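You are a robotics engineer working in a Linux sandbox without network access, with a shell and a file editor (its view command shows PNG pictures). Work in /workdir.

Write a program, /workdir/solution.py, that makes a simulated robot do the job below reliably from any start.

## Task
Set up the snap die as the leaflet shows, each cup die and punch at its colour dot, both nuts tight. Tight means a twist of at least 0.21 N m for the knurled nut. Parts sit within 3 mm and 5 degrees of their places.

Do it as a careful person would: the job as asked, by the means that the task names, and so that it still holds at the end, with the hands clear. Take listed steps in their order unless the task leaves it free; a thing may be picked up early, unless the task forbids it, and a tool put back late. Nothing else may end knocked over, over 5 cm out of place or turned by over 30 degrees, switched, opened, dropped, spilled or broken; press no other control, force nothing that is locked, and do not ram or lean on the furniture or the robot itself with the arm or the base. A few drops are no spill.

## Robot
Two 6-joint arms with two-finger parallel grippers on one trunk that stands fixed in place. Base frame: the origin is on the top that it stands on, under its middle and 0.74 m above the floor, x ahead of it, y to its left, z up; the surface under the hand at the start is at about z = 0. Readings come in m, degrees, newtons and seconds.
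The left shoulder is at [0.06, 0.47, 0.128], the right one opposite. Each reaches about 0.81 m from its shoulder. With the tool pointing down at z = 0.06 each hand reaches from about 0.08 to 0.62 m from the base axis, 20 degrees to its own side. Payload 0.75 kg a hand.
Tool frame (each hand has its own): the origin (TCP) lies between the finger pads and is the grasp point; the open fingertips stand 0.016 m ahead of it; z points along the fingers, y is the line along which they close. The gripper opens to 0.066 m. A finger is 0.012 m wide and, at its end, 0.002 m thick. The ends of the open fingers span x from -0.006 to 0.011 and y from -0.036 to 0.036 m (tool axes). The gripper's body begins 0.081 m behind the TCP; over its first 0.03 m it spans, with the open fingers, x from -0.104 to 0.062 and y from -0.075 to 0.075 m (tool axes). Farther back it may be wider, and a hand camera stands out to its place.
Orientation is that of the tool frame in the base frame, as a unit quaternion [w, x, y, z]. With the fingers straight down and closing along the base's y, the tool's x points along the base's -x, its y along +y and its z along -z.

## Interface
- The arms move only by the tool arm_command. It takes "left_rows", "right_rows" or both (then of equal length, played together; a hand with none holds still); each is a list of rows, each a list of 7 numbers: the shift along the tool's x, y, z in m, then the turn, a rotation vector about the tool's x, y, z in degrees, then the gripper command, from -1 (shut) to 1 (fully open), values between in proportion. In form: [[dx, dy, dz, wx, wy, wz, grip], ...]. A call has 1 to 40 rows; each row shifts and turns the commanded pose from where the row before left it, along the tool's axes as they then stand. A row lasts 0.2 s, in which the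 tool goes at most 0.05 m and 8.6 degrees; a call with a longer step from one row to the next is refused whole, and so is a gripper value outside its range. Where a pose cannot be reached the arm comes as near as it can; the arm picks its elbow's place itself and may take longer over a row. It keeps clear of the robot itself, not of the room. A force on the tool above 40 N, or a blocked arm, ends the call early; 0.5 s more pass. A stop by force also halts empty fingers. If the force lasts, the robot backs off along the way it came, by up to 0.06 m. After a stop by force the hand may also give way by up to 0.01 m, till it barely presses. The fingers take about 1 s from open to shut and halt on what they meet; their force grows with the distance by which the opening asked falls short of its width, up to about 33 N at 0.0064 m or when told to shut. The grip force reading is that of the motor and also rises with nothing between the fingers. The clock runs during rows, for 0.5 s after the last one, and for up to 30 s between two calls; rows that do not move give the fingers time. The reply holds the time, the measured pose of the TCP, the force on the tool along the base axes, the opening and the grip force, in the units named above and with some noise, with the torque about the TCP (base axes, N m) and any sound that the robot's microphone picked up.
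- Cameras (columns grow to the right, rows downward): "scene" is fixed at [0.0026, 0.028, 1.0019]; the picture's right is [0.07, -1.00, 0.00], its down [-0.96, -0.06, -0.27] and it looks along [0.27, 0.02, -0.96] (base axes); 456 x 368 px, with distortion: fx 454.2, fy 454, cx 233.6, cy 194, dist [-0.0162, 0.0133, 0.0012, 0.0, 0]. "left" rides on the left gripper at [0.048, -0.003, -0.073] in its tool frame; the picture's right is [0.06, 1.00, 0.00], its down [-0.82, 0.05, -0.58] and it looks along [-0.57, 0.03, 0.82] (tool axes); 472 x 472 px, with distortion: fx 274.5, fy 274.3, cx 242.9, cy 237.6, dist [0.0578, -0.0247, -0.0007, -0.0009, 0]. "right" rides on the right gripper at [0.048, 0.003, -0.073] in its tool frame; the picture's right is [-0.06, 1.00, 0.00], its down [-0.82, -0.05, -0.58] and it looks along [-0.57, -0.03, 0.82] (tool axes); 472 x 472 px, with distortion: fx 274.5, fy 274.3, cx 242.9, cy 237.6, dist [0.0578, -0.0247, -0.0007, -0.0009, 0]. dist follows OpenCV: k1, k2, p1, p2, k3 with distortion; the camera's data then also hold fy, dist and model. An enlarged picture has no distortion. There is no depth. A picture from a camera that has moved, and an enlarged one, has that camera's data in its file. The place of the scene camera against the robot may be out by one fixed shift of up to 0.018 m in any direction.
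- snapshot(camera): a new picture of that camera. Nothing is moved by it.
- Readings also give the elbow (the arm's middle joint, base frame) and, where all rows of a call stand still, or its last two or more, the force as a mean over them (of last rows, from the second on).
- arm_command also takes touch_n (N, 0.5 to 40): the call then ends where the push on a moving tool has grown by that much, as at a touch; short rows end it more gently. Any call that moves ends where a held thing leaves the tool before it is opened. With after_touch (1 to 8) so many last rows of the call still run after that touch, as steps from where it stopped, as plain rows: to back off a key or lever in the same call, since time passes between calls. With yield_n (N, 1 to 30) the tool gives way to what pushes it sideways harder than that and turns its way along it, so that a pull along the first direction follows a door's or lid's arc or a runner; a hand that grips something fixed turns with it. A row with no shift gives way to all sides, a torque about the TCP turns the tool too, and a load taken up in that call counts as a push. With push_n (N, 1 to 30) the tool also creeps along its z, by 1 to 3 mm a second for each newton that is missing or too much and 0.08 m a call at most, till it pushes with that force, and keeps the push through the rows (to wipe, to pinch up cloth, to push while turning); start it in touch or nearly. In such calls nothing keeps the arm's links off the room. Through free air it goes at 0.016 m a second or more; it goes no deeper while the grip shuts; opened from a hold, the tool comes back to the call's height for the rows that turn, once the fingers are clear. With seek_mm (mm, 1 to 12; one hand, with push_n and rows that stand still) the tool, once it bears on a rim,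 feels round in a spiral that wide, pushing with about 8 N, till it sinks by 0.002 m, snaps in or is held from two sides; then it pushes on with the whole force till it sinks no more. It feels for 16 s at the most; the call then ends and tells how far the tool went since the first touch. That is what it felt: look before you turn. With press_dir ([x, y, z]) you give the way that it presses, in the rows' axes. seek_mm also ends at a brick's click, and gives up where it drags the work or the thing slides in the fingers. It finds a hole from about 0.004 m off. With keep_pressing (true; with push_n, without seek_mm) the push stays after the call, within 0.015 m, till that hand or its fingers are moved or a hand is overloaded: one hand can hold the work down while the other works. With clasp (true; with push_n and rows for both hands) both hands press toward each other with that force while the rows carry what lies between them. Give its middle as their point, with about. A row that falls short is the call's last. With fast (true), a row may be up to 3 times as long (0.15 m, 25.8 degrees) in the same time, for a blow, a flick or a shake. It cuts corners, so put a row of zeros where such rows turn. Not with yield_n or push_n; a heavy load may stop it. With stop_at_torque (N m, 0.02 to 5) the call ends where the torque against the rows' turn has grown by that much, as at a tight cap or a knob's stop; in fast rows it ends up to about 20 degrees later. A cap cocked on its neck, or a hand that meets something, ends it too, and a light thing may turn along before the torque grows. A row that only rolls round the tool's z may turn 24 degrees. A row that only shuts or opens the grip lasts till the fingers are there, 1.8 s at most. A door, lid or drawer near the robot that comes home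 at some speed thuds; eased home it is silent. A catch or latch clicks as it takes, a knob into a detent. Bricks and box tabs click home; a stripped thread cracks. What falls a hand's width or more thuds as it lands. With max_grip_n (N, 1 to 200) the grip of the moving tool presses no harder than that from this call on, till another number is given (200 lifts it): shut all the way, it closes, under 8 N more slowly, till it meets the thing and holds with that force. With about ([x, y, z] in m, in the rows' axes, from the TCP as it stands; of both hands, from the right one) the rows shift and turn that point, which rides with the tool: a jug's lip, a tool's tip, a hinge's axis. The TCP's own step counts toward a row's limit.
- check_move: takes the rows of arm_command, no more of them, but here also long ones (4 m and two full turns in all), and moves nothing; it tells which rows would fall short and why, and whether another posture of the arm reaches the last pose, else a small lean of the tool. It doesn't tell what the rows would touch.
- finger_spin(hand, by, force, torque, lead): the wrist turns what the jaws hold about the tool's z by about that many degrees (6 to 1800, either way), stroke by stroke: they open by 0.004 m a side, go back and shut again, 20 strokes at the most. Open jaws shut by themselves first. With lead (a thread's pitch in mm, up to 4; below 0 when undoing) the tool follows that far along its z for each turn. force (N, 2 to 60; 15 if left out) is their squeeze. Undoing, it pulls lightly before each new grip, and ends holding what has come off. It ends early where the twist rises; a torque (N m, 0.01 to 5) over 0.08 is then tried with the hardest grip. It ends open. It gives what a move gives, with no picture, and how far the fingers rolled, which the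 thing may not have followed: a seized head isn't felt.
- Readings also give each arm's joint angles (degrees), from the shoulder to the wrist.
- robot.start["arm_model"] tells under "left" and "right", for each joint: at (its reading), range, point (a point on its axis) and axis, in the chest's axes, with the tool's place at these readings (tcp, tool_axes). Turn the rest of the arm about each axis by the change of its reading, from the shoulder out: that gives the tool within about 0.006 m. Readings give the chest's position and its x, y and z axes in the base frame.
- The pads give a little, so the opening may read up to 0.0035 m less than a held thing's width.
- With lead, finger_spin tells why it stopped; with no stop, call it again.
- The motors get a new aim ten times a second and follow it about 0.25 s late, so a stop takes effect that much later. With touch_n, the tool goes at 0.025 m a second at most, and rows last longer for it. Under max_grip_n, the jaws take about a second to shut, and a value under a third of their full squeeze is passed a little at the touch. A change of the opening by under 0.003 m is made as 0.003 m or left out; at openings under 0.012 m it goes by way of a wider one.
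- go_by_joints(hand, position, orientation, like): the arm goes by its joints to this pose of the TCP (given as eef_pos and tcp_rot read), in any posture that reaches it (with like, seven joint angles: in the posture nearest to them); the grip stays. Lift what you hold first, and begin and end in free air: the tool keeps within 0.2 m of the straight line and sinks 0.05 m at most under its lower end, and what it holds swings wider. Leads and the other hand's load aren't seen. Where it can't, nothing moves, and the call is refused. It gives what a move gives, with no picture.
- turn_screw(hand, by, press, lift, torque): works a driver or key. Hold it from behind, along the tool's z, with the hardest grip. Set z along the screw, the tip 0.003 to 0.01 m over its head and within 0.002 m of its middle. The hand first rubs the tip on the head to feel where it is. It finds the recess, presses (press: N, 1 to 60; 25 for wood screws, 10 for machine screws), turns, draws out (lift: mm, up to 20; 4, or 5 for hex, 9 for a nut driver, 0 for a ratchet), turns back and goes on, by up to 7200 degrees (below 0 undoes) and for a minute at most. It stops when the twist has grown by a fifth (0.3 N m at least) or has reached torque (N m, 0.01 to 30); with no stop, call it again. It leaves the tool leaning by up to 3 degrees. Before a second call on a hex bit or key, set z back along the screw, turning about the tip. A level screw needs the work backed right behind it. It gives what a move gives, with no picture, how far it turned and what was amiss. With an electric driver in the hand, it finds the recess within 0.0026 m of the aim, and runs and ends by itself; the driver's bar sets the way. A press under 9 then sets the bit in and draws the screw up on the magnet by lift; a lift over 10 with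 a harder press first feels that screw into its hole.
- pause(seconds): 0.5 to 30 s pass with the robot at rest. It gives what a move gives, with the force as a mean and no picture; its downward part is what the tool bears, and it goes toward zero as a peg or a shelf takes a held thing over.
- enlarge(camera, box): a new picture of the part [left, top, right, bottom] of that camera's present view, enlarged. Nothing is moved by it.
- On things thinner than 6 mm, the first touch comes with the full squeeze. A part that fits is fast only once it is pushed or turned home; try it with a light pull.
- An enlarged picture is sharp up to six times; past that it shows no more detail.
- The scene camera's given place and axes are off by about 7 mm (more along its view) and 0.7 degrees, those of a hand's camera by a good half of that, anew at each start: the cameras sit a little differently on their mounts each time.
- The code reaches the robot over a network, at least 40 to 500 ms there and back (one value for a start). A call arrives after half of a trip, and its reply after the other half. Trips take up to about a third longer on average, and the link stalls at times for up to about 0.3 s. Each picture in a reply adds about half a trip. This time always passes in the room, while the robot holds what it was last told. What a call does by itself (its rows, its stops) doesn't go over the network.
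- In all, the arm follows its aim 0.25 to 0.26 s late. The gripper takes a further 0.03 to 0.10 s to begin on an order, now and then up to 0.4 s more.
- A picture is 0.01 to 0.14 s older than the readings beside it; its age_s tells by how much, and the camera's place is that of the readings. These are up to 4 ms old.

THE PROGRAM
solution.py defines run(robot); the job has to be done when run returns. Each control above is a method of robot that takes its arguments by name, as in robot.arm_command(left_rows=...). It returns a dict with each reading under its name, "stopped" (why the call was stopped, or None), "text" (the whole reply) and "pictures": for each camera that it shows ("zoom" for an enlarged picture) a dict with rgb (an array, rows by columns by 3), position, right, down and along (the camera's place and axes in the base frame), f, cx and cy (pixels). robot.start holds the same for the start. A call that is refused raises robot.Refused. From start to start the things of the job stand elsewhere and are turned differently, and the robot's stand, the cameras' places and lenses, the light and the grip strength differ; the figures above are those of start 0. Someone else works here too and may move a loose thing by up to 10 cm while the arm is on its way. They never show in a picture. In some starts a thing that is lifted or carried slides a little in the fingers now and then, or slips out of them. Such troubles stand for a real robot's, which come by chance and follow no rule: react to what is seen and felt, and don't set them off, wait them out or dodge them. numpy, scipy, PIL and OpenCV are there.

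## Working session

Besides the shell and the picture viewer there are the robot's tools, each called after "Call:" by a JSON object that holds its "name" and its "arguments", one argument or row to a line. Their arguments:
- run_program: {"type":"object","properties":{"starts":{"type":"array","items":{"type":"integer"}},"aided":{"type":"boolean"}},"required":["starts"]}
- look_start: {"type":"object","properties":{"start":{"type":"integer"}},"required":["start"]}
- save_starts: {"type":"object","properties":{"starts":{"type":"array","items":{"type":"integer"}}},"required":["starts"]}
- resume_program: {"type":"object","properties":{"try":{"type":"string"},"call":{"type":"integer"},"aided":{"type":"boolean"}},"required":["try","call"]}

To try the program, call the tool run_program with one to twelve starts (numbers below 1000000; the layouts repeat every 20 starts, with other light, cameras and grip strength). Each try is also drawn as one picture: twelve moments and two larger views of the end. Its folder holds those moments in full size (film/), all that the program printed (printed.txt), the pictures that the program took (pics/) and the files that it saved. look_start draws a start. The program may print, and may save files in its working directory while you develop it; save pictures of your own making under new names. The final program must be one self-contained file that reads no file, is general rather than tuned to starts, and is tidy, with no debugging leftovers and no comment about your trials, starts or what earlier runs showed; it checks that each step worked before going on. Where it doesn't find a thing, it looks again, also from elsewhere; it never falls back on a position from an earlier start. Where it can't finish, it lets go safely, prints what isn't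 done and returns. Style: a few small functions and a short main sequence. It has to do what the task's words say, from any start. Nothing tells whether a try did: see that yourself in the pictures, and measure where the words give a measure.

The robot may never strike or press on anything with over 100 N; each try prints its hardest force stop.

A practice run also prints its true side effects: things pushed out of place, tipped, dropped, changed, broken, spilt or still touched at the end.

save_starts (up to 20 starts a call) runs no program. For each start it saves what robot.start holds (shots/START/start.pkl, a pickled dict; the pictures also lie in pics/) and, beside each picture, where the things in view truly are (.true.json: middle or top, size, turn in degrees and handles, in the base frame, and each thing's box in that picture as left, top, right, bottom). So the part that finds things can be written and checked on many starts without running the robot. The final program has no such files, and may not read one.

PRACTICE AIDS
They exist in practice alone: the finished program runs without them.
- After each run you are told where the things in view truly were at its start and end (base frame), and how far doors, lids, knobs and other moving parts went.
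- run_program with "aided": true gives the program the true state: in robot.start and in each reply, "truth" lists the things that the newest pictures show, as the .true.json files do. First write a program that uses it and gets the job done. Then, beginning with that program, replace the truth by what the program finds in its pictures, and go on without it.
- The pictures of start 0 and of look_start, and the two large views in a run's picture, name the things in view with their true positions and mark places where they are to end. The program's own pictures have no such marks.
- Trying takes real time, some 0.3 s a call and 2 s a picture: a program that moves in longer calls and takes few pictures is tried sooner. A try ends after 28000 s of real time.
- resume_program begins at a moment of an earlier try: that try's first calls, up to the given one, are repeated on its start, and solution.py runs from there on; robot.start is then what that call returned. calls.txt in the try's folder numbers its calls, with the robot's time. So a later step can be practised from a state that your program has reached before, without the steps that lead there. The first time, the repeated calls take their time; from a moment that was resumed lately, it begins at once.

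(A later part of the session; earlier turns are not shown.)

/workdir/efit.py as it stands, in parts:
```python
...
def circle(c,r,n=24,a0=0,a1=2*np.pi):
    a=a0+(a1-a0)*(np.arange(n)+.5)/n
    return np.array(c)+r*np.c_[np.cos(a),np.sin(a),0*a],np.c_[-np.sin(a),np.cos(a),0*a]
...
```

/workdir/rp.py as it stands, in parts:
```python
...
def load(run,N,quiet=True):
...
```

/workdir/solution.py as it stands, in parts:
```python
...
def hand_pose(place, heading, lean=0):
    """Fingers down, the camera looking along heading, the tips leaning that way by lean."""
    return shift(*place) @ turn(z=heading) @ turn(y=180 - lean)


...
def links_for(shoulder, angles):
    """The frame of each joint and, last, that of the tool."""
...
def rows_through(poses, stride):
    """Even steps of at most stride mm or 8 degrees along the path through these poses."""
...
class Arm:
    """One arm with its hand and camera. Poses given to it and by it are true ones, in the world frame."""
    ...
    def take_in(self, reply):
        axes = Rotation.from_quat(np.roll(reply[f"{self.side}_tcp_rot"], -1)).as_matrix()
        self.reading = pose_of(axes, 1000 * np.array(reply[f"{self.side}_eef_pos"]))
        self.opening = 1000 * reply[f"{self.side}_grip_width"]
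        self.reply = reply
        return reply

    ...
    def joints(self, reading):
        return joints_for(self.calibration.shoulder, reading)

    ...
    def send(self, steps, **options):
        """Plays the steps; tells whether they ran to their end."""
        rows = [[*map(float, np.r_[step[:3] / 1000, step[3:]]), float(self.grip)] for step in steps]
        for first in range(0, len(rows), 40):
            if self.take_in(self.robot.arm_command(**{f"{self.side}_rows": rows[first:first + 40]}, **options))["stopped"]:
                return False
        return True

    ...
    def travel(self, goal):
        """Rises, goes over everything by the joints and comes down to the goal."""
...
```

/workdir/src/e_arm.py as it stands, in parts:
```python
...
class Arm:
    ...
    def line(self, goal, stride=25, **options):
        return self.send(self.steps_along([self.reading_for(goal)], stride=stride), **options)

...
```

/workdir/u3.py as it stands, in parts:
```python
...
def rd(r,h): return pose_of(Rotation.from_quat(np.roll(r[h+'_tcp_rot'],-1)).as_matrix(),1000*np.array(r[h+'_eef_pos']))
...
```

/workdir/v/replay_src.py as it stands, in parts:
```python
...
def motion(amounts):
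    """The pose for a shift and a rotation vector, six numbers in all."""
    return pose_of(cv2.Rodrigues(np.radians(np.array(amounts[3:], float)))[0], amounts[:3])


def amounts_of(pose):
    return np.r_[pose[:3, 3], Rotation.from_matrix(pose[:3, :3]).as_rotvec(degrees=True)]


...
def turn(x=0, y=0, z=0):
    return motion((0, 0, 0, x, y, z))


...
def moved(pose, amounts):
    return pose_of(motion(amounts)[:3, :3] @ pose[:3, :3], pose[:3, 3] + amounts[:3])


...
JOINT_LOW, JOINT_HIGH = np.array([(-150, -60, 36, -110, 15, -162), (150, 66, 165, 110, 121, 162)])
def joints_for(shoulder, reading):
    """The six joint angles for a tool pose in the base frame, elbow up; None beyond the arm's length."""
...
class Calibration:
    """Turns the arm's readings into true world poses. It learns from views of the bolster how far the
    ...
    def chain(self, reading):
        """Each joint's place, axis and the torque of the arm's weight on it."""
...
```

```bash
cd /workdir && cat runs/012_start1/log.txt | grep -v -e learn -e inhand -e ' die 0' | sed 's/stopped in row/stop/; s/(.* hand): the force on the tool changed.*has got/TOUCH/' | cut -c1-230 | sed -n '1,200p'
```

```text
38/77 find punch plate 0.83 E(0.3 0.3 -0.2) t1:0
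38/77 find edge guide 0.79 E(-2.2 4.1 -5.9) t2:0
38/77 find spring 0.76 E(0.5 -0.4 -1.3) t2:0
38/77 find spring 0.73 E(-0.7 -0.1 2.4) t0:0
38/77 find red punch 0.96 E(-0.7 -0.7 -0.3) t1:0
38/77 find yellow punch 0.80 E(0.6 -0.8 0.3) t2:0
38/77 find green punch 0.64 E(-0.2 1.3 -2.7) t0:0
38/77 find nut 0.91 E(-0.2 -0.7 0.1) t2:0
38/77 find nut 0.81 E(1.7 -0.8 -2.5) t3:0
38/77 == green cup die [-93.4 345.3 25.8]
41/115 inspect 0.81 0.75 E(-0.7 -0.2 -1.8) t1:0
41/115 move left True 0.71 [-93.0 345.1 40.5] [-0.3 -0.0 -1.0 40.5] [-8.1 -33.8 52.2]
44/119 track 0.82 E(-0.3 0.0 -1.1) t0:0
47/125 grasp [-0.7 1.0 -0.1 -0.1 -0.1 0.1]
49/128 lifted 18.20 [7.9 0.0 31.3]
52/136 lineup [-1.7 0.9 2.0 -0.2 0.1 -0.1] E(0.6 -1.9 -2.5) t0:0
54/139 lineup [1.4 -0.6 2.1 -0.1 -0.1 0.0] E(0.6 -1.4 -2.6) t0:0
56/142 lineup [-0.0 -3.7 -0.9 1.7 0.4 -0.1] E(-0.1 0.1 0.4) t2:0
58/145 lineup [-1.0 1.6 -12.2 1.0 0.5 0.1] E(-0.1 -0.4 0.7) t1:1
59/147 lower 15 None [-7.3 -36.5 31.5] [1.0 -1.0 1.5]
60/154 seek [-7.9 -34.7 20.1] the left tool went since the first touch: [-0.0005, 0.0028, -0.0112] / stop 2 (left hand): it sank and bears again, or is held from two sides; the commanded pose is now the measured one
65/159 seated 0.71 0.81 [0.2 -1.1 0.0 -1.9 0.3 -0.0] E(0.0 0.0 -0.5) t0:0
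65/159 == red cup die [-103.2 197.3 23.7]
67/164 inspect 0.86 0.80 E(1.9 -2.0 -4.8) t5:0
67/164 move left True 0.10 [-101.8 197.8 39.2] [-0.1 -0.0 -1.0 39.2] [-7.3 32.8 51.0]
71/170 track 0.94 E(0.9 -0.3 -1.6) t0:0
75/178 grasp [-1.1 -0.4 -0.5 0.0 0.2 0.3]
77/181 lifted 18.20 [5.9 0.0 30.9]
80/187 lineup [-3.2 1.3 0.6 0.7 0.7 -0.0] E(1.1 -1.2 -2.1) t1:1
82/190 lineup [0.4 0.3 -0.9 -0.4 0.0 -0.2] E(0.5 -1.4 -2.6) t0:1
83/192 lower 15 None [-7.9 32.6 21.4] [1.3 -0.4 1.7]
88/198 seated 0.71 0.82 [0.5 -1.4 -1.7 -1.6 -0.6 0.0] E(0.0 0.0 -0.5) t0:0
88/198 == yellow cup die [-104.3 160.3 26.4]
90/203 inspect 0.83 0.72 E(-1.3 -1.8 -3.1) t4:0
90/203 move left True 0.35 [-104.0 157.7 39.3] [-0.1 0.0 -1.0 39.3] [-7.5 -1.3 51.0]
94/209 track 0.89 E(-0.2 -0.2 -1.3) t0:0
97/215 grasp [-0.3 -0.3 -0.8 -0.3 0.0 -0.1]
99/218 lifted 18.20 [5.0 -0.0 31.4]
102/225 lineup [-1.6 1.6 -8.0 1.9 0.5 0.2] E(0.5 -1.2 -2.5) t2:2
104/227 lineup [-0.9 0.3 -0.2 -0.7 0.1 -0.2] E(0.9 -1.5 -3.3) t1:2
106/230 lineup [-0.2 -1.4 7.6 -1.4 -0.5 0.1] E(0.3 -1.9 -3.1) t2:1
108/233 lineup [0.6 1.1 0.3 0.7 0.6 0.1] E(1.3 -1.9 -3.8) t1:1
109/235 lower 15 None [-8.2 -2.4 26.2] [1.9 -0.9 4.1]
114/241 seated 0.64 0.80 [0.8 -1.0 -0.9 -2.0 -0.4 -0.0] E(0.0 0.0 -0.5) t0:0
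114/241 == edge guide [-153.2 -114.9 1.1]
114/241 TROUBLE no way to take it and bring it to its place
114/241 == edge guide [-153.2 -114.9 1.1]
114/241 TROUBLE no way to take it and bring it to its place
114/241 == edge guide [-153.2 -114.9 1.1]
114/241 TROUBLE no way to take it and bring it to its place
114/241 == edge guide [-153.2 -114.9 1.1]
114/241 TROUBLE no way to take it and bring it to its place
114/241 GAVE UP the edge guide is not in its place
114/241 == spring [116.3 347.9 34.4]
116/251 inspect 0.82 0.76 E(0.4 1.9 2.6) t1:0
116/251 move left True 0.09 [118.6 346.8 52.5] [-0.1 -0.0 -1.0 52.5] [-7.5 83.7 74.5]
120/258 track 0.72 E(0.6 0.3 0.4) t0:0
125/267 grasp [0.9 0.4 0.2 0.1 -0.1 0.2]
127/271 lifted 20.50 [7.1 0.0 42.7]
130/277 lineup [-2.0 2.1 -1.2 2.9 1.6 0.1] E(-0.6 0.1 -0.4) t3:1
132/280 lineup [-1.3 2.2 -2.3 0.5 -0.6 0.1] E(-0.5 -1.0 -0.2) t1:3
134/282 lineup [0.6 -2.5 5.2 -3.0 -0.9 -0.1] E(-0.3 -0.7 -0.7) t3:4
136/285 lineup [-1.5 -0.9 1.8 -0.2 0.2 0.2] E(-0.6 -0.2 -0.3) t0:1
137/290 lower 79 None [-7.8 84.0 37.8] [-0.8 3.5 2.3]
142/295 seated 0.53 0.78 [-0.3 1.7 0.9 2.1 0.9 0.0] E(0.0 0.0 -0.5) t0:0
142/295 == spring [75.5 98.6 30.7]
145/304 inspect 0.90 0.84 E(-0.5 -1.0 0.7) t1:0
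145/304 move right True 0.92 [74.0 97.4 54.7] [-0.4 -0.0 -0.9 54.7] [-8.6 -86.7 76.7]
149/311 track 0.80 E(0.3 0.2 -0.3) t0:0
154/322 grasp [1.1 1.4 4.7 -0.0 -0.1 0.0]
156/325 lifted 19.40 [12.4 0.0 39.3]
159/330 lineup [-0.3 -0.2 -12.8 -0.8 0.6 -0.1] E(0.1 0.9 0.3) t1:2
161/333 lineup [0.8 0.1 1.0 -0.4 0.8 0.3] E(-0.1 -0.2 0.5) t1:1
163/335 lineup [-0.8 -1.4 1.1 0.4 0.1 -0.3] E(-0.3 -0.5 0.4) t0:2
165/338 lineup [0.1 0.5 -1.0 -0.1 0.1 0.1] E(0.8 0.5 -0.5) t0:2
166/343 lower 79 None [-7.9 -85.2 31.5] [-0.8 -0.6 2.6]
171/348 seated 0.49 0.79 [-0.3 -1.2 1.0 -2.5 0.6 -0.0] E(0.0 0.0 -0.5) t0:0
171/348 == punch plate [142.3 -22.7 24.8]
173/352 inspect 0.70 0.64 E(-0.2 0.8 -0.7) t1:0
173/352 move right True 0.31 [142.2 -20.8 37.7] [-0.1 0.0 -1.0 37.7] [-8.0 1.4 97.5]
177/359 track 0.74 E(-0.1 0.7 -0.8) t0:0
182/370 grasp [-1.0 -0.8 0.8 0.1 -0.1 -0.1]
184/373 lifted 35.70 [5.1 -0.0 20.2]
187/379 lineup [3.2 -0.4 -15.0 -1.8 -0.8 -0.4] E(-0.1 0.2 1.0) t2:2
189/382 lineup [0.1 0.9 -8.9 -0.5 0.7 0.2] E(-0.2 0.1 0.9) t1:2
191/384 die 1.00 0.70 [-0.2 -0.0 0.0 -0.0 0.0 -0.0]
191/384 lineup [-0.3 0.5 0.3 -0.1 0.0 -0.1] E(-0.7 0.5 0.7) t0:1
192/388 lower 34 stop 8 (right hand): the force on the tool changed by as much as was asked; the commanded pose now lies on the row's line, as far along as the tool got [-8.2 0.2 77.0] [0.4 1.6 2.6]
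197/393 seated 0.77 0.41 [-0.1 0.7 -0.0 0.1 0.9 0.1] E(0.0 0.0 0.0) t0:0
197/393 == yellow punch [49.8 -138.2 53.3]
199/396 inspect 0.93 0.87 E(-0.5 0.9 -1.5) t0:0
199/396 move right True 0.08 [49.0 -134.5 64.6] [-0.0 0.0 -1.0 64.6] [-8.0 3.0 109.5]
203/402 track 0.90 E(-0.1 0.7 -1.2) t0:0
207/410 grasp [0.1 -0.6 1.0 -0.1 0.4 0.5]
209/413 lifted 20.50 [3.6 -0.0 55.5]
212/419 lineup [0.3 1.7 0.7 3.8 0.4 0.1] E(-0.5 -0.0 -1.8) t4:1
214/422 lineup [2.5 -3.9 5.6 -3.4 -1.2 0.1] E(0.1 0.4 -1.7) t4:4
216/424 lineup [-2.3 0.2 -7.1 -0.5 0.5 0.1] E(0.1 0.6 -1.9) t1:0
218/427 lineup [0.4 -1.6 -0.6 -0.2 0.0 0.1] E(-0.4 0.5 -1.4) t0:0
219/430 lower 43 None [-8.3 0.3 53.6] [-0.8 0.9 8.9]
224/435 seated 0.84 0.84 [0.1 0.5 -0.5 0.0 0.4 0.0] E(0.0 0.0 -1.0) t0:0
224/435 == green punch [106.0 -245.7 50.3]
226/440 inspect 0.60 0.54 E(0.4 0.3 -2.9) t3:0
226/440 move right True 0.02 [109.0 -245.7 64.7] [-0.0 0.0 -1.0 64.7] [-6.1 -31.7 109.5]
230/446 track 0.83 E(0.1 0.2 -1.2) t0:0
232/450 grasp [-1.0 0.1 0.2 0.0 0.1 -0.2]
234/453 lifted 20.50 [3.9 -0.0 56.3]
237/459 lineup [-0.4 -1.8 -1.2 0.1 -0.6 0.0] E(0.6 0.8 -1.8) t1:1
239/462 lineup [0.4 0.6 4.8 1.0 -0.8 0.3] E(0.9 0.9 -1.8) t1:0
241/465 lineup [1.0 0.8 3.5 0.4 -0.2 -0.1] E(1.1 0.3 -1.5) t0:1
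243/468 lineup [-1.3 -2.1 -0.7 -1.1 0.8 -0.1] E(0.9 0.6 -1.3) t1:2
244/471 lower 43 None [-5.9 -32.9 61.0] [-2.0 0.4 1.3]
249/476 seated 0.84 0.68 [0.7 1.3 -0.3 0.9 -0.7 0.0] E(0.0 0.0 -1.0) t0:0
249/476 == red punch [40.1 -310.3 52.7]
251/480 inspect 0.90 0.84 E(-0.7 0.0 0.1) t0:0
251/480 move right True 0.19 [42.0 -310.0 66.6] [-0.1 -0.0 -1.0 66.6] [-7.1 35.1 111.0]
255/486 track 0.84 E(-0.4 0.3 -0.2) t0:0
257/490 grasp [-0.3 -0.5 0.2 0.2 -0.2 -0.1]
259/493 lifted 20.50 [9.2 0.0 57.1]
262/500 lineup [2.3 -1.4 -1.0 -0.0 1.0 -0.1] E(0.3 1.4 -1.1) t1:0
264/503 lineup [2.1 0.2 -0.3 0.4 -0.3 -0.2] E(0.0 1.0 -1.7) t1:1
266/506 lineup [0.4 0.3 5.9 -0.2 -0.1 0.1] E(-0.4 1.6 -1.9) t0:1
268/509 lineup [-2.0 -0.2 -3.8 -0.2 0.3 0.2] E(-0.1 1.0 -1.2) t0:0
269/512 lower 43 None [-6.7 34.5 58.1] [-0.6 -0.3 1.4]
274/517 seated 0.80 0.79 [1.5 1.1 -0.7 0.7 -1.0 -0.0] E(-1.0 1.0 -1.0) t0:0
274/517 == nut [-90.2 -139.6 18.1]
276/522 inspect 0.53 0.47 E(-0.1 -0.5 0.2) t2:0
276/522 move right False 2.64 [-90.2 -139.4 30.2] [-0.0 -0.0 -1.0 30.2] [-100.0 -0.0 30.1]
280/529 track 0.47 E(-0.3 0.0 0.8) t0:0
283/535 grasp [-0.3 0.7 -0.2 -0.0 0.0 -0.2]
285/538 lifted 27.00 [-0.4 0.0 21.2]
286/540   >> stop 3 (right hand): the held thing left the tool; the commanded pose is now the measured one stopped in row 3 (right hand): the held thing left the tool; the commanded pose is now the measured one
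286/540 TROUBLE it slipped out of the fingers
288/543 == nut [-90.6 -143.6 102.2]
290/546 inspect 0.06 0.00 E(-12.6 0.6 84.2) t2:0
292/550 inspect 0.80 0.09 E(0.6 0.4 -2.0) t5:0
292/550 move right False 2.64 [-91.8 -144.6 29.9] [-0.0 -0.0 -1.0 29.9] [-100.0 -0.0 30.1]
296/557 track 0.91 E(0.0 0.1 -0.2) t0:0
298/561 grasp [-1.1 0.7 0.6 -0.0 -0.0 -0.1]
300/564 lifted 27.70 [-0.9 0.0 20.4]
306/575 lower 7.38 stop 3 (right hand): the force on the tool changed by as much as was asked; the commanded pose now lies on the row's line, as far along as the tool got [-100.0 0.9 8.6] [1.1 1.1 2.6]
308/577 == nut [-100.0 0.9 17.6]
311/586 inspect 0.87 0.81 E(0.4 0.1 -1.4) t1:0
311/586 move left True 0.13 [-99.5 0.5 29.8] [-0.0 0.0 -1.0 29.8] [-8.0 85.0 113.0]
315/593 track 0.74 E(-0.1 0.6 0.3) t0:0
317/597 grasp [-0.2 1.1 0.5 -0.0 -0.1 -0.1]
319/600 lifted 27.00 [0.7 -0.0 20.5]
322/606 lineup [-2.8 1.4 -14.4 2.6 3.2 0.4] E(0.5 -0.1 -1.6) t4:2
324/608 lineup [-0.7 -0.5 -4.8 0.5 0.2 -0.1] E(0.7 0.5 -2.2) t1:2
326/611 lineup [2.1 0.2 1.9 -0.0 -0.3 0.0] E(0.9 -0.2 -1.9) t0:3
328/614 lineup [0.1 -0.1 1.9 0.1 0.1 0.1] E(0.9 0.1 -1.9) t0:2
329/616 lower 18 stop 5 (left hand): the force on the tool changed by as much as was asked; the commanded pose now lies on the row's line, as far along as the tool got [-7.6 85.1 97.2] [-1.2 1.4 2.6]
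330/677 spin [-10.0 87.6 99.0] None fingers rolled: 900.0 / strokes: 7
331/752 spin [-10.4 86.6 97.0] None fingers rolled: 910.0 / strokes: 6
332/845 spin [-7.4 87.0 90.3] the twist at the wrist rose to the torque asked for fingers rolled: 395.0 / strokes: 6 / stopped: the twist at the wrist rose to the torque asked for
337/850 seated 0.88 0.81 [-1.5 -0.0 -2.1 0.1 -0.3 -0.0] E(0.0 0.0 0.0) t0:0
337/850 NOT SEATED
337/850 == nut [-26.4 -294.9 15.5]
340/859 inspect 0.12 0.06 E(-2.2 -0.5 -2.5) t5:0
342/863 inspect 0.85 0.79 E(0.1 1.9 -2.9) t3:0
342/863 move right True 0.03 [-28.8 -293.9 29.8] [-0.0 -0.0 -1.0 29.8] [-8.0 -85.0 113.0]
346/869 track 0.48 E(-0.9 0.0 0.6) t0:0
350/877 grasp [0.4 -0.4 -0.2 0.0 0.0 -0.3]
352/880 lifted 27.70 [0.2 0.0 21.2]
355/886 lineup [-0.5 -3.3 -0.2 -0.3 0.4 0.1] E(0.4 0.2 -0.8) t0:0
357/888 lineup [1.5 -0.8 2.1 -0.3 -0.1 -0.2] E(0.5 0.8 -1.1) t0:1
359/891 lineup [-0.1 0.7 0.5 -0.2 0.1 0.0] E(0.1 1.3 -1.5) t0:1
360/894 lower 18 stop 5 (right hand): the force on the tool changed by as much as was asked; the commanded pose now lies on the row's line, as far along as the tool got [-7.9 -84.4 98.1] [-1.4 -1.3 -1.5]
361/957 spin [-8.8 -86.5 91.2] None fingers rolled: 1070.0 / strokes: 7
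362/1019 spin [-8.7 -86.3 85.9] None fingers rolled: 900.0 / strokes: 6
363/1060 spin [-7.7 -84.8 89.4] the twist at the wrist rose to the torque asked for fingers rolled: 200.0 / strokes: 5 / stopped: the twist at the wrist rose to the torque asked for
368/1065 seated 0.78 0.31 [0.2 -0.1 -0.7 0.0 -2.2 -0.0] E(0.0 0.0 0.0) t0:0
368/1065 NOT SEATED
```

```bash
cd /workdir && cat > u5.py <<'EOF'
from u3 import *
import sys
def series(run,h):
    start,calls=pickle.load(open(run+'/calls.pkl','rb')); sh=np.array([60,470*(1 if h=='left' else -1),128.]); C=rd(start,h); out=[]; ok=True
    for i,(n,k,r) in enumerate(calls):
        if n=='finger_spin' and k['hand']==h: ok=False
        if n!='arm_command' or h+'_rows' not in k: continue
        Q=[joints_for(sh,C)]; CC=[C]
        for row in k[h+'_rows']: C=C@motion(np.r_[np.array(row[:3])*1000,row[3:6]]); Q.append(joints_for(sh,C)); CC.append(C)
        M=rd(r,h); st=r['stopped']
        if st and 'now the measured' in st: C=M; ok=True
        elif st and "row's line" in st:
            d=CC[-1][:3,3]-CC[0][:3,3]; d/=norm(d); C=CC[0].copy(); C[:3,3]+=d*(d@(M[:3,3]-C[:3,3]))
        elif st: ok=False
        if any(q is None for q in Q): ok=False
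        out.append(dict(i=i+1,Q=Q,C=C,M=M,q=joints_for(sh,M),stop=st,sh=sh,t=r['time_s'],ok=ok and not st,w=r[h+'_grip_width'],F=r[h+'_wrist_force']))
    return out
def last(Q):
    d=np.diff(np.array(Q),axis=0); L=[]
    for j in range(6):
        s=0
        for x in d[::-1,j]:
            if s*x<-1e-4: break
            s+=x
        L.append(s)
    return np.array(L)
if __name__=='__main__':
  for h,a,b in (('left',39,58),('left',98,108),('right',180,191),('right',208,219)):
    for e in series('runs/012_start1',h):
        if a<=e['i']<=b and e['ok']: print(e['i'],'q',e['q'].round(1),'last',last(e['Q']).round(1),'err',e['Q'][-1]-e['q'])
EOF
python u5.py
```

```text
40 q [-30.3  -9.9 129.8 -12.3  67.7 121. ] last [ 12.2  18.7   8.5 -11.5 -16.7 137.3] err [-0.09  0.76  0.58  0.33 -0.54 -0.06]
42 q [-36.2  -9.7 133.9 -14.8  63.3 126.8] last [-6.2  0.2  4.  -2.5 -4.   6. ] err [-0.36  0.71  0.46  0.26 -0.1   0.14]
43 q [-36.5  -8.6 135.3 -15.   60.9 128. ] last [-0.7  3.4  1.6 -2.  -3.5 -0.4] err [-0.35  1.05  0.12  0.19  0.03 -0.2 ]
45 q [-37.   -7.3 135.7 -15.1  59.5 127.7] last [-0.7  3.5  1.5 -2.  -3.6 -0.4] err [ 0.13  1.21  0.19  0.01 -0.25  0.3 ]
46 q [-36.   -6.9 135.7 -15.5  59.3 128.7] last [-0.7  3.5  1.5 -2.  -3.5 -0.4] err [-0.4   0.92  0.26  0.24 -0.25 -0.26]
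47 q [-36.5  -4.8 136.6 -15.8  56.3 129.1] last [-0.5  1.8  1.3 -0.3 -3.2  0.4] err [-0.33  0.64  0.59  0.24 -0.44 -0.22]
48 q [-36.6  -4.7 136.7 -15.7  56.3 129.1] last [0. 0. 0. 0. 0. 0.] err [-0.24  0.63  0.53  0.16 -0.44 -0.2 ]
49 q [-36.7  -7.5 134.7 -14.9  62.6 126.9] last [-0.  -4.3 -2.7  1.   6.8 -2. ] err [-0.15 -0.95 -0.17  0.3   0.07 -0.04]
50 q [-66.2  43.7  51.   -0.6  68.4   0.6] last [  0.1   0.6  15.7  -0.  -16.2   0.2] err [-0.1  -1.17  2.3  -0.29 -1.57  0.08]
51 q [-65.9  43.8  54.9  -1.3  64.6   0.8] last [-0.7  2.   3.6 -1.5 -3.5 -1.4] err [-0.15 -1.07  1.99 -0.73 -1.19  0.11]
53 q [-66.   43.   56.5  -1.6  63.6   0.9] last [-0.7  2.   1.9 -1.5 -2.6 -1.4] err [-0.04 -0.85  1.18 -0.7  -0.58  0.17]
55 q [-65.7  42.9  56.4  -1.7  63.9   0.9] last [-0.7  1.9  2.  -1.5 -2.6 -1.4] err [-0.19 -0.76  0.81 -0.6  -0.54  0.23]
57 q [-66.1  44.7  51.   -1.   68.2   0.7] last [-0.7  2.6  2.1 -1.5 -2.6 -1.4] err [-0.15  0.13  1.2  -0.81 -0.87  0.08]
98 q [-64.4  13.6 110.9  -9.4  51.4  66.9] last [0. 0. 0. 0. 0. 0.] err [-0.21  1.14  0.22  0.13 -0.03 -0.27]
99 q [-64.4  12.7 109.3  -9.   56.3  66.1] last [-0.  -3.  -2.3  0.5  5.3 -1. ] err [-0.26 -0.96 -0.49  0.31  0.35 -0.46]
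100 q [-64.8  41.   54.4  -1.1  74.5   1.9] last [  0.    0.5  16.1  -0.  -15.5   0.1] err [-0.09  0.43 -0.65  0.06  0.32 -0.24]
101 q [-64.5  41.6  56.3  -1.5  72.1   2.2] last [-0.7  1.8  2.1 -1.5 -2.6 -1.4] err [-0.24  1.36 -0.69  0.29  0.39 -0.49]
103 q [-64.7  43.5  54.   -0.9  74.4   1.4] last [-0.7  1.8  2.2 -1.5 -2.7 -1.5] err [-0.27  1.26 -0.31  0.15  0.18 -0.24]
105 q [-64.6  43.5  55.4  -1.2  73.1   2. ] last [-0.7  1.8  2.1 -1.5 -2.7 -1.4] err [-0.3   0.42 -0.2   0.06  0.19 -0.5 ]
107 q [-64.7  42.   56.9  -1.3  71.6   1.8] last [-0.7  1.9  2.1 -1.5 -2.6 -1.4] err [-0.18  0.42 -0.18 -0.01  0.22 -0.31]
180 q [ 42.5  42.8  60.    8.2  70.3 -34.3] last [-0.   0.6  1.5  0.2 -2.  -0.1] err [ 0.07  0.11  0.61 -0.46 -0.28  0.01]
181 q [ 42.8  43.   60.1   8.3  70.2 -33.8] last [-0.7  2.1  1.6 -1.4 -2.4 -1.8] err [-0.08  0.44  0.21 -0.56 -0.12 -0.29]
182 q [ 42.6  43.9  58.9   8.2  70.9 -34.2] last [-0.7  2.2  1.5 -1.4 -2.4 -1.8] err [-0.07 -0.06  1.01 -0.57 -0.61 -0.26]
183 q [ 42.6  43.9  59.    8.3  70.8 -34.4] last [0. 0. 0. 0. 0. 0.] err [-0.05 -0.08  0.96 -0.59 -0.55 -0.06]
184 q [ 42.6  43.8  57.1   8.   74.4 -34. ] last [ 0.  -1.5 -3.1 -0.1  4.6  0.4] err [-0.   -1.52 -0.23 -0.47  0.47 -0.01]
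185 q [ 57.2  24.3  73.7   6.7  76.7 -30.5] last [ -0.    0.1  37.1   0.  -18.2  -0. ] err [ 0.23 -3.21  1.42 -0.12 -0.77 -0.04]
186 q [ 57.4  20.7  78.    7.7  72.6 -30.8] last [-0.7  1.8  3.3 -1.4 -3.3 -1.9] err [-0.   -1.    0.37 -0.34  0.05 -0.15]
188 q [ 57.8  21.1  78.5   5.8  71.8 -29.8] last [-0.7  1.8  2.3 -1.8 -2.8 -1.8] err [-0.01  0.11  0.23 -0.24  0.04 -0.2 ]
190 q [ 57.6  22.3  78.3   6.3  71.8 -30.3] last [-0.7  1.8  2.3 -1.4 -2.8 -1.8] err [ 0.08  0.04  0.31 -0.27 -0.14 -0.06]
208 q [ 42.5  17.6  98.6   3.2  63.  -34.3] last [0. 0. 0. 0. 0. 0.] err [-0.26  0.82  0.11 -0.69  0.28 -0.34]
209 q [ 42.4  17.6  96.3   3.1  67.8 -34.5] last [ 0.  -2.2 -2.8  0.   5.1 -0. ] err [-0.22 -1.47 -0.4  -0.63  0.57 -0.24]
210 q [ 58.9  24.8  63.5   2.7  89.  -28.4] last [-0.  -0.1  3.5 -0.2 -3.4  6.4] err [ 0.08  1.04 -0.32 -0.31  0.43 -0.08]
211 q [ 59.   27.8  64.9   3.3  87.2 -28.1] last [-0.7  2.4  3.  -1.5 -3.  -1.7] err [-0.11  0.54  0.36 -0.26  0.03 -0.26]
213 q [ 57.9  25.8  69.    6.   82.7 -29.5] last [-1.1  1.5  4.4 -1.5 -4.7 -1.8] err [-0.14 -0.27  0.6  -0.68 -0.19 -0.35]
215 q [ 58.8  26.8  65.    2.9  87.1 -28.3] last [-0.7  1.7  2.9 -2.8 -3.  -1.6] err [-0.04  0.5   0.71 -0.38 -0.14 -0.37]
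217 q [ 59.1  27.5  65.1   3.2  86.8 -28.1] last [-0.7  1.4  2.9 -1.5 -3.  -1.6] err [-0.13  0.34  1.07 -0.47 -0.17 -0.47]
219 q [ 59.   28.3  71.9   3.1  79.1 -28.2] last [-0.   1.1  6.5 -0.  -7.6  0. ] err [-0.12  0.55  0.74 -0.42 -0.09 -0.29]
```

```bash
cd /workdir && cat > u6.py <<'EOF'
from u3 import *
from u5 import last
import sys
def load(run): 
    start,calls=pickle.load(open(run+'/calls.pkl','rb')); return start,[(n,k,{a:b for a,b in r.items() if a not in('pictures','truth')}) for n,k,r in calls]
def segs(start,calls,h):
    # segments between resets: (C0 guess, [(i, [rel poses], M)])
    out=[[rd(start,h),[],'start']]; D=np.eye(4)
    for i,(n,k,r) in enumerate(calls):
        if n=='finger_spin' and k['hand']==h: out.append([rd(r,h),[],'spin']); D=np.eye(4); continue
        if n!='arm_command' or h+'_rows' not in k: continue
        DD=[D]
        for row in k[h+'_rows']: D=D@motion(np.r_[np.array(row[:3])*1000,row[3:6]]); DD.append(D)
        if r['stopped']: out.append([rd(r,h),[],r['stopped'][-60:]]); D=np.eye(4); continue
        out[-1][1].append((i+1,DD,rd(r,h)))
    return out
if __name__=='__main__':
  for run in sys.argv[1:]:
    start,calls=load('runs/'+run)
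    for h in ('left','right'):
      sh=np.array([60,470*(1 if h=='left' else -1),128.])
      for C0,S,why in segs(start,calls,h):
        if len(S)<8: continue
        sg=np.array([np.tanh(last([joints_for(sh,C0@D) for D in DD[-12:]])/1.0) if all(joints_for(sh,C0@D) is not None for D in DD[-12:]) else np.zeros(6) for i,DD,M in S]); use=abs(sg).max(1)>0
        def res(x):
            C=moved(C0,x[:6]); E=np.array([joints_for(sh,C@DD[-1])-joints_for(sh,M) for (i,DD,M),u in zip(S,use) if u])
            return np.r_[(E-sg[use]*[.12,.8,.4,.25,.3,.25]-[0,-.2,0,0,0,0]).ravel(),x[:3]*.02]
        x=least_squares(res,np.zeros(6)).x; C=moved(C0,x)
        print(run[-2:],h,why[-25:],len(S),'d',x,'rot',amounts_of(C@turn(y=180))[3:],'rms',res(np.zeros(6))[:-3].reshape(-1,6).std(0),res(x)[:-3].reshape(-1,6).std(0))
EOF
python u6.py 012_start1 012_start7
```

```text
t1 left start 24 d [ 1.38 -0.27  1.38 -0.26 -0.18  0.35] rot [0.2  0.16 0.23] rms [0.12 0.68 0.58 0.39 0.38 0.22] [0.2  0.59 0.41 0.27 0.28 0.24]
t1 left e is now the measured one 76 d [ 1.31 -1.61  5.67 -0.97 -0.08  0.14] rot [-11.86 -14.63 -65.58] rms [0.22 0.48 0.47 0.63 0.29 0.51] [0.18 0.54 0.43 0.38 0.28 0.31]
t1 right start 47 d [ 1.43  1.02 -1.01  0.25  0.07 -0.14] rot [-0.2   0.53 -0.03] rms [0.21 0.62 0.52 0.27 0.42 0.32] [0.23 0.61 0.39 0.25 0.31 0.34]
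t1 right far along as the tool got 69 d [-0.6   1.36  2.65  0.49 -0.15  0.09] rot [ 8.75 -7.05 85.96] rms [0.19 0.46 0.29 0.42 0.26 0.36] [0.17 0.49 0.27 0.29 0.25 0.29]
t1 right e is now the measured one 14 d [-0.69 -0.39 -1.14 -0.1  -0.03  0.08] rot [ 1.42  3.19 46.11] rms [0.12 0.32 0.12 0.18 0.16 0.19] [0.12 0.35 0.12 0.18 0.15 0.19]
t1 right far along as the tool got 18 d [-1.84  2.84  2.83  0.63  0.6  -0.18] rot [  3.47   0.84 115.53] rms [0.29 0.4  0.28 0.31 0.19 0.28] [0.17 0.46 0.22 0.27 0.19 0.25]
t7 left start 65 d [-2.23 -0.73 -4.49 -0.03 -0.01  0.12] rot [0.43 0.45 0.  ] rms [0.66 0.55 1.53 0.32 1.54 0.53] [0.69 0.63 1.47 0.29 1.53 0.58]
t7 left far along as the tool got 39 d [-0.59 -1.1   2.28 -0.37 -0.11  0.07] rot [ -1.36  -7.41 -53.18] rms [0.23 0.68 0.47 0.43 0.31 0.32] [0.23 0.68 0.44 0.29 0.29 0.24]
t7 right start 116 d [ 2.09  2.92  2.33  0.13 -0.25  0.27] rot [-0.33  0.09  0.27] rms [0.2  0.73 0.84 0.35 0.5  0.27] [0.22 0.68 0.64 0.28 0.39 0.28]
t7 right far along as the tool got 18 d [-1.48 -0.37  1.71  0.35  0.5  -0.07] rot [ 1.05  3.63 58.65] rms [0.47 0.3  0.36 0.34 0.27 0.47] [0.39 0.38 0.34 0.32 0.23 0.41]
```

```bash
cd /workdir && cat > u7.py <<'EOF'
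from u6 import *
def prep(run,h):
    start,calls=load('runs/'+run); sh=np.array([60,470*(1 if h=='left' else -1),128.]); cal=Calibration(sh); out=[]
    for C0,S,why in segs(start,calls,h):
        if len(S)<8: continue
        prev=C0; items=[]
        for i,DD,M in S:
            n,k,r=calls[i-1]; Q=[joints_for(sh,C0@D) for D in DD]; q0=joints_for(sh,prev); q1=joints_for(sh,M); prev=M
            if any(q is None for q in Q) or q0 is None or q1 is None or 'touch_n' in k or 'push_n' in k or len(DD)<=3: continue
            Q=np.array(Q)
            if (Q<JOINT_LOW-8).any() or (Q>JOINT_HIGH+4).any(): continue
            J=np.array([(joints_for(sh,moved(C0,e*.01)@DD[-1])-Q[-1])*100 for e in np.eye(6)]).T
            items.append(dict(i=i,Q=Q,J=J,q0=q0,q1=q1,tau=cal.chain(M)[2],held=r[h+'_grip_width']<.04,plate=.033<r[h+'_grip_width']<.038))
        out.append(items)
    return out
def predict(it,p,off):
    w=p[:6]+np.r_[p[6]*abs(it['tau'][1]),p[7:11]*abs(it['tau'][1:5]),0]; c=np.r_[0,p[11:15]*it['tau'][1:5],0]
    q=it['q0'].copy(); d=it['J']@off
    for cmd in it['Q'][-14:]: q=np.clip(q,cmd+d-c-w,cmd+d-c+w)
    return q
P0=np.r_[.15,.4,.3,.25,.25,.25, 0,.1,.1,.1,.1, 0,0,0,0]
if __name__=='__main__':
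  ALL={}
  for run in sys.argv[1:]:
    for h in ('left','right'):
        S=prep(run,h); ALL[run,h]=S
        def res(x):
            return np.concatenate([predict(it,x[:15],x[15+6*k:21+6*k])-it['q1'] for k,s in enumerate(S) for it in s if not it['plate']]+[(x[:15]-P0)*.5,x[15:]*.02])
        x=least_squares(res,np.r_[P0,np.zeros(6*len(S))],loss='soft_l1',f_scale=.2,max_nfev=12).x; R=res(x)[:-len(x)].reshape(-1,6)
        print(run[-2:],h[0],len(R),'a',x[:6],'b',x[6:11],'g',x[11:15],'mad',np.median(abs(R),0)*1.48)
  print([it['tau'] for it in S[0][:6]]); pickle.dump(ALL,open('fr.pkl','wb'))
EOF
time python u7.py 012_start1 012_start7 012_start13 012_start17 012_start19
```

```text
t1 l 64 a [0.27 0.61 0.04 0.15 0.24 0.24] b [-0.02  0.08  0.09 -0.06 -0.05] g [-0.17 -0.08 -0.1  -0.1 ] mad [0.1  0.26 0.39 0.11 0.24 0.16]
t1 r 101 a [0.18 0.89 0.45 0.16 0.32 0.1 ] b [-0.    0.03 -0.02  0.19 -0.18] g [-0.11 -0.    0.08 -0.36] mad [0.13 0.21 0.22 0.22 0.23 0.26]
t7 l 72 a [0.19 0.49 0.9  0.14 0.14 0.19] b [-0.01  0.08 -0.12  0.03 -0.2 ] g [-0.13 -0.1  -0.23  0.22] mad [0.24 0.22 0.46 0.17 0.33 0.25]
t7 r 93 a [0.43 0.07 0.18 0.19 0.18 0.29] b [-0.03  0.14  0.05 -0.16  0.13] g [-0.17 -0.12 -0.01 -0.36] mad [0.19 0.35 0.56 0.12 0.28 0.28]
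13 l 73 a [0.19 0.49 0.29 0.1  0.22 0.21] b [-0.    0.08  0.03  0.21  0.14] g [-0.15 -0.07 -0.25 -0.12] mad [0.08 0.11 0.19 0.12 0.21 0.16]
13 r 91 a [0.1  0.09 0.27 0.2  0.34 0.2 ] b [-0.02  0.13  0.05  0.11  0.01] g [-0.13  0.02 -0.07 -0.23] mad [0.23 0.29 0.19 0.33 0.26 0.26]
17 l 70 a [-0.09  0.55  0.45  0.06  0.27  0.25] b [ 0.    0.06  0.   -0.01 -0.07] g [-0.16 -0.04 -0.19 -0.32] mad [0.16 0.33 0.23 0.19 0.2  0.25]
17 r 100 a [ 0.12 -0.2   0.77  0.16  0.21  0.18] b [ 0.01  0.18 -0.04 -0.01  0.19] g [-0.16 -0.22 -0.12  0.15] mad [0.13 0.23 0.52 0.13 0.23 0.21]
19 l 58 a [0.73 0.16 0.1  0.15 0.55 0.16] b [-0.1   0.17  0.12  0.07 -2.96] g [-0.14 -0.21  0.08  0.45] mad [0.39 0.39 0.86 0.16 0.37 0.35]
19 r 107 a [0.13 0.45 0.28 0.08 0.23 0.12] b [-0.    0.12  0.01  0.1  -0.14] g [-0.1  -0.03 -0.08 -0.32] mad [0.16 0.32 0.31 0.22 0.2  0.25]
[array([ 0.  ,  2.03,  4.5 , -0.  , -0.  ,  0.  ]), array([0.  , 6.7 , 4.51, 0.01, 0.01, 0.  ]), array([ 0.  ,  8.11,  4.49, -0.01,  0.  ,  0.  ]), array([ 0.  ,  7.08,  4.5 , -0.09,  0.11,  0.  ]), array([ 0.  ,  7.95,  4.44, -0.13, -0.06,  0.  ]), array([ 0.  ,  6.13,  4.39, -0.22, -0.1 ,  0.  ])]
real	0m17.788s
user	0m27.069s
sys	0m0.088s
```

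```bash
cd /workdir && cat > x1.py <<'EOF'

def run(robot):
    out=[]
    for side in ('left','right'):
        arm=Arm(robot,side); sh=arm.calibration.shoulder; C=[arm.reading.copy()]
        def go(Qs,tag,rest=0):
            steps=[]
            for q in Qs:
                P=links_for(sh,q)[-1]; steps+=rows_through([C[0],P],30); C[0]=P
            arm.send(steps+[np.zeros(6)]*rest); out.append((side,tag,np.array(Qs[-1]),arm.joints(arm.reading),arm.reply['stopped'],arm.reply[side+'_wrist_force']))
        if side=='left':
            other=Arm(robot,'right'); other.travel(hand_pose((-90,-370,200),30,0))
        else: arm.take_in(robot.pause(seconds=.5)); C[0]=arm.reading.copy()
        base=joints_for(sh,hand_pose((300,0,170),-60*arm.sign,10)); q0=arm.joints(C[0])
        go(list(np.linspace(q0,base,20)[1:]),'base',1)
        v=np.array([.5,-1,1,.5,-.7,.5])
        for t in list(np.arange(.5,6.1,.5))+list(np.arange(5.5,-.1,-.5))+list(np.arange(.25,4.1,.25)): go([base+v*t],'tri')
        for k in range(5): go([base+v*4+(1,-4,-2,1.5,2,1.5),base+v*4],'rep',1)
        for k in range(5): go([base+v*4+(1,-4,-2,1.5,2,1.5)]+[base+v*4+np.array((1,-4,-2,1.5,2,1.5))*f for f in(1,.6,.3,.1,0)],'slow',1)
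        for t in np.arange(5,16,1): go([base+v*t],'sweep')
        go(list(np.linspace(base+v*15,joints_for(sh,hand_pose((225,370*arm.sign,200),-30*arm.sign,0)),20)[1:]),'park',1)
    pickle.dump(out,open('x.pkl','wb'))
EOF
python - <<'EOF'
import glob
s=''.join(open(f).read() for f in sorted(glob.glob('/workdir/src/*.py')))+open('/workdir/dev.py').read()+open('/workdir/x1.py').read()
open('/workdir/solution.py','w').write(s)
EOF
```

```text
(no output)
```

Call:
{"name": "run_program", "arguments": {
  "starts": [1,19]
}}

```text
start 1: the program ran to its end; ended at 165 s after 128 calls; force stops 0; side effects: none; picture: runs/013_start1/film.png
truly, at the start (base frame, m): cup die middle [0.211, 0.154, 0.022], turned -31.0 degrees; snap punch middle [0.356, -0.355, 0.034], turned 39.0 degrees; cup die middle [0.212, 0.114, 0.022], turned -47.0 degrees; snap punch middle [0.364, -0.183, 0.034], turned 161.0 degrees; cup die middle [0.222, 0.3, 0.022], turned 97.0 degrees; snap punch middle [0.421, -0.292, 0.034], turned -113.0 degrees; die spring middle [0.432, 0.303, 0.032], turned 38.0 degrees; die spring middle [0.39, 0.054, 0.032], turned -117.0 degrees; edge guide middle [0.164, -0.164, 0.007], turned 97.0 degrees; punch plate middle [0.457, -0.068, 0.025], turned -102.0 degrees; knurled nut middle [0.225, -0.184, 0.016], turned -170.0 degrees; knurled nut middle [0.287, -0.339, 0.016], turned 45.0 degrees; die bolster middle [0.315, -0.045, 0.057], turned -90.0 degrees; snap die kit board middle [0.345, -0.045, 0.025], turned -90.0 degrees; snap die leaflet middle [0.612, -0.045, 0.133], turned -90.0 degrees
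truly, at the end (base frame, m): cup die middle [0.211, 0.154, 0.022], turned -31.0 degrees; snap punch middle [0.356, -0.355, 0.034], turned 39.0 degrees; cup die middle [0.212, 0.114, 0.022], turned -47.0 degrees; snap punch middle [0.364, -0.183, 0.034], turned 161.0 degrees; cup die middle [0.222, 0.3, 0.022], turned 97.0 degrees; snap punch middle [0.421, -0.292, 0.034], turned -113.0 degrees; die spring middle [0.432, 0.303, 0.032], turned 38.0 degrees; die spring middle [0.39, 0.054, 0.032], turned -117.0 degrees; edge guide middle [0.164, -0.164, 0.007], turned 97.0 degrees; punch plate middle [0.457, -0.068, 0.025], turned -102.0 degrees; knurled nut middle [0.225, -0.184, 0.016], turned -170.0 degrees; knurled nut middle [0.287, -0.339, 0.016], turned 45.0 degrees; orange t-shirt middle [0.351, -0.568, 0.038], its own corners (two of the hem, then the upper outer ends) [[0.359, -0.648, 0.006], [0.347, -0.577, 0.005], [0.449, -0.519, 0.005], [0.275, -0.623, 0.005]], the middle of its top edge [0.375, -0.481, 0.012], 20% lying open; pressing basket middle [0.36, -0.572, 0.05], turned 0.0 degrees; die bolster middle [0.315, -0.045, 0.057], turned -90.0 degrees; snap die kit board middle [0.345, -0.045, 0.025], turned -90.0 degrees

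start 19: the program ran to its end; ended at 147 s after 128 calls; force stops 0; side effects: none; picture: runs/013_start19/film.png
truly, at the start (base frame, m): cup die middle [0.228, 0.136, 0.022], turned 123.0 degrees; snap punch middle [0.347, -0.373, 0.034], turned 134.0 degrees; cup die middle [0.175, 0.097, 0.013], turned -34.0 degrees; snap punch middle [0.333, -0.18, 0.034], turned 69.0 degrees; cup die middle [0.204, 0.196, 0.022], turned -34.0 degrees; snap punch middle [0.331, -0.279, 0.034], turned 116.0 degrees; die spring middle [0.314, 0.324, 0.032], turned -85.0 degrees; die spring middle [0.354, 0.112, 0.032], turned -4.0 degrees; edge guide middle [0.186, -0.134, 0.016], turned 177.0 degrees; punch plate middle [0.414, 0.006, 0.025], turned -79.0 degrees; knurled nut middle [0.279, -0.206, 0.016], turned -94.0 degrees; knurled nut middle [0.198, -0.268, 0.016], turned -115.0 degrees; die bolster middle [0.315, -0.045, 0.057], turned -90.0 degrees; snap die kit board middle [0.345, -0.045, 0.025], turned -90.0 degrees; snap die leaflet middle [0.616, -0.044, 0.133], turned -89.0 degrees
truly, at the end (base frame, m): cup die middle [0.228, 0.136, 0.022], turned 123.0 degrees; snap punch middle [0.347, -0.373, 0.034], turned 134.0 degrees; cup die middle [0.175, 0.097, 0.013], turned -34.0 degrees; snap punch middle [0.333, -0.18, 0.034], turned 69.0 degrees; cup die middle [0.204, 0.196, 0.022], turned -34.0 degrees; snap punch middle [0.331, -0.279, 0.034], turned 116.0 degrees; die spring middle [0.314, 0.324, 0.032], turned -85.0 degrees; die spring middle [0.354, 0.112, 0.032], turned -4.0 degrees; edge guide middle [0.186, -0.134, 0.016], turned 177.0 degrees; punch plate middle [0.414, 0.006, 0.025], turned -79.0 degrees; knurled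 nut middle [0.279, -0.206, 0.016], turned -94.0 degrees; knurled nut middle [0.198, -0.268, 0.016], turned -115.0 degrees; orange t-shirt middle [0.351, -0.568, 0.038], its own corners (two of the hem, then the upper outer ends) [[0.359, -0.648, 0.006], [0.347, -0.577, 0.005], [0.449, -0.519, 0.005], [0.275, -0.623, 0.005]], the middle of its top edge [0.375, -0.481, 0.012], 20% lying open; pressing basket middle [0.36, -0.572, 0.05], turned 0.0 degrees; die bolster middle [0.315, -0.045, 0.057], turned -90.0 degrees; snap die kit board middle [0.345, -0.045, 0.025], turned -90.0 degrees
```

```bash
cd /workdir && cat > u8.py <<'EOF'
import pickle,cv2,numpy as np
np.set_printoptions(precision=2,suppress=True,linewidth=200)
rows=[]
for run in ('013_start1','013_start19'):
    O=pickle.load(open('runs/'+run+'/x.pkl','rb'))
    for side in ('left','right'):
        E=[o for o in O if o[0]==side and o[1]!='park']; C=np.array([o[2] for o in E]); M=np.array([o[3] for o in E]); T=[o[1] for o in E]; ims=[]
        for j in range(6):
            im=np.full((260,250,3),255,np.uint8); x=(C[:,j]-C[0,j]); y=C[:,j]-M[:,j]; y=y-np.median(y); s=np.sign(x[-1])
            for g in np.arange(-2,2.1,.5): cv2.line(im,(0,int(130-g*60)),(250,int(130-g*60)),(225,225,225) if g else (150,150,150))
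            P=np.int32(np.c_[10+x*s/abs(x[-1])*230,130-y*s*60])
            for a,b,t in zip(P,P[1:],T[1:]):
                cv2.line(im,tuple(a),tuple(b),(180,180,180)); cv2.circle(im,tuple(b),2,{'tri':(255,0,0),'rep':(0,0,255),'slow':(0,160,0),'sweep':(0,0,0)}[t],-1)
            cv2.putText(im,f'{run[-2:]} {side} j{j} span{abs(x[-1]):.0f}',(3,14),0,.45,(0,0,0)); ims.append(im)
        rows.append(np.hstack(ims))
        for t in('rep','slow'): print(run,side,t,(C-M)[[k==t for k in T]].mean(0),(C-M)[[k==t for k in T]].std(0))
        print(C[0])
cv2.imwrite('v/a.png',np.vstack(rows))
EOF
python u8.py
```

```text
013_start1 left rep [-0.15  0.69  0.29 -0.37 -0.35 -0.15] [0.09 0.17 0.3  0.07 0.23 0.14]
013_start1 left slow [-0.26  0.73  0.08 -0.16 -0.22 -0.28] [0.08 0.1  0.34 0.1  0.3  0.12]
[-63.17  27.8   61.89   0.56  80.32  -3.21]
013_start1 right rep [-0.63 -0.1   0.73  0.38 -0.78 -0.49] [0.07 0.17 0.25 0.06 0.26 0.09]
013_start1 right slow [-0.6   0.09  0.46  0.41 -0.6  -0.45] [0.08 0.08 0.18 0.14 0.15 0.09]
[63.17 27.8  61.89 -0.56 80.32  3.21]
013_start19 left rep [-0.03  0.52  0.45 -0.34 -0.35 -0.  ] [0.07 0.28 0.44 0.12 0.2  0.12]
013_start19 left slow [-0.17  0.44  0.49 -0.32 -0.41 -0.23] [0.11 0.1  0.19 0.13 0.21 0.14]
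[-63.14  27.8   61.89   0.55  80.32  -3.19]
013_start19 right rep [-0.2   0.27  0.15  0.45 -0.1  -0.32] [0.22 0.26 0.43 0.17 0.19 0.21]
013_start19 right slow [-0.15  0.4  -0.21  0.42  0.06 -0.25] [0.07 0.25 0.54 0.09 0.4  0.17]
[63.15 27.85 61.82 -0.55 80.35  3.2 ]
```

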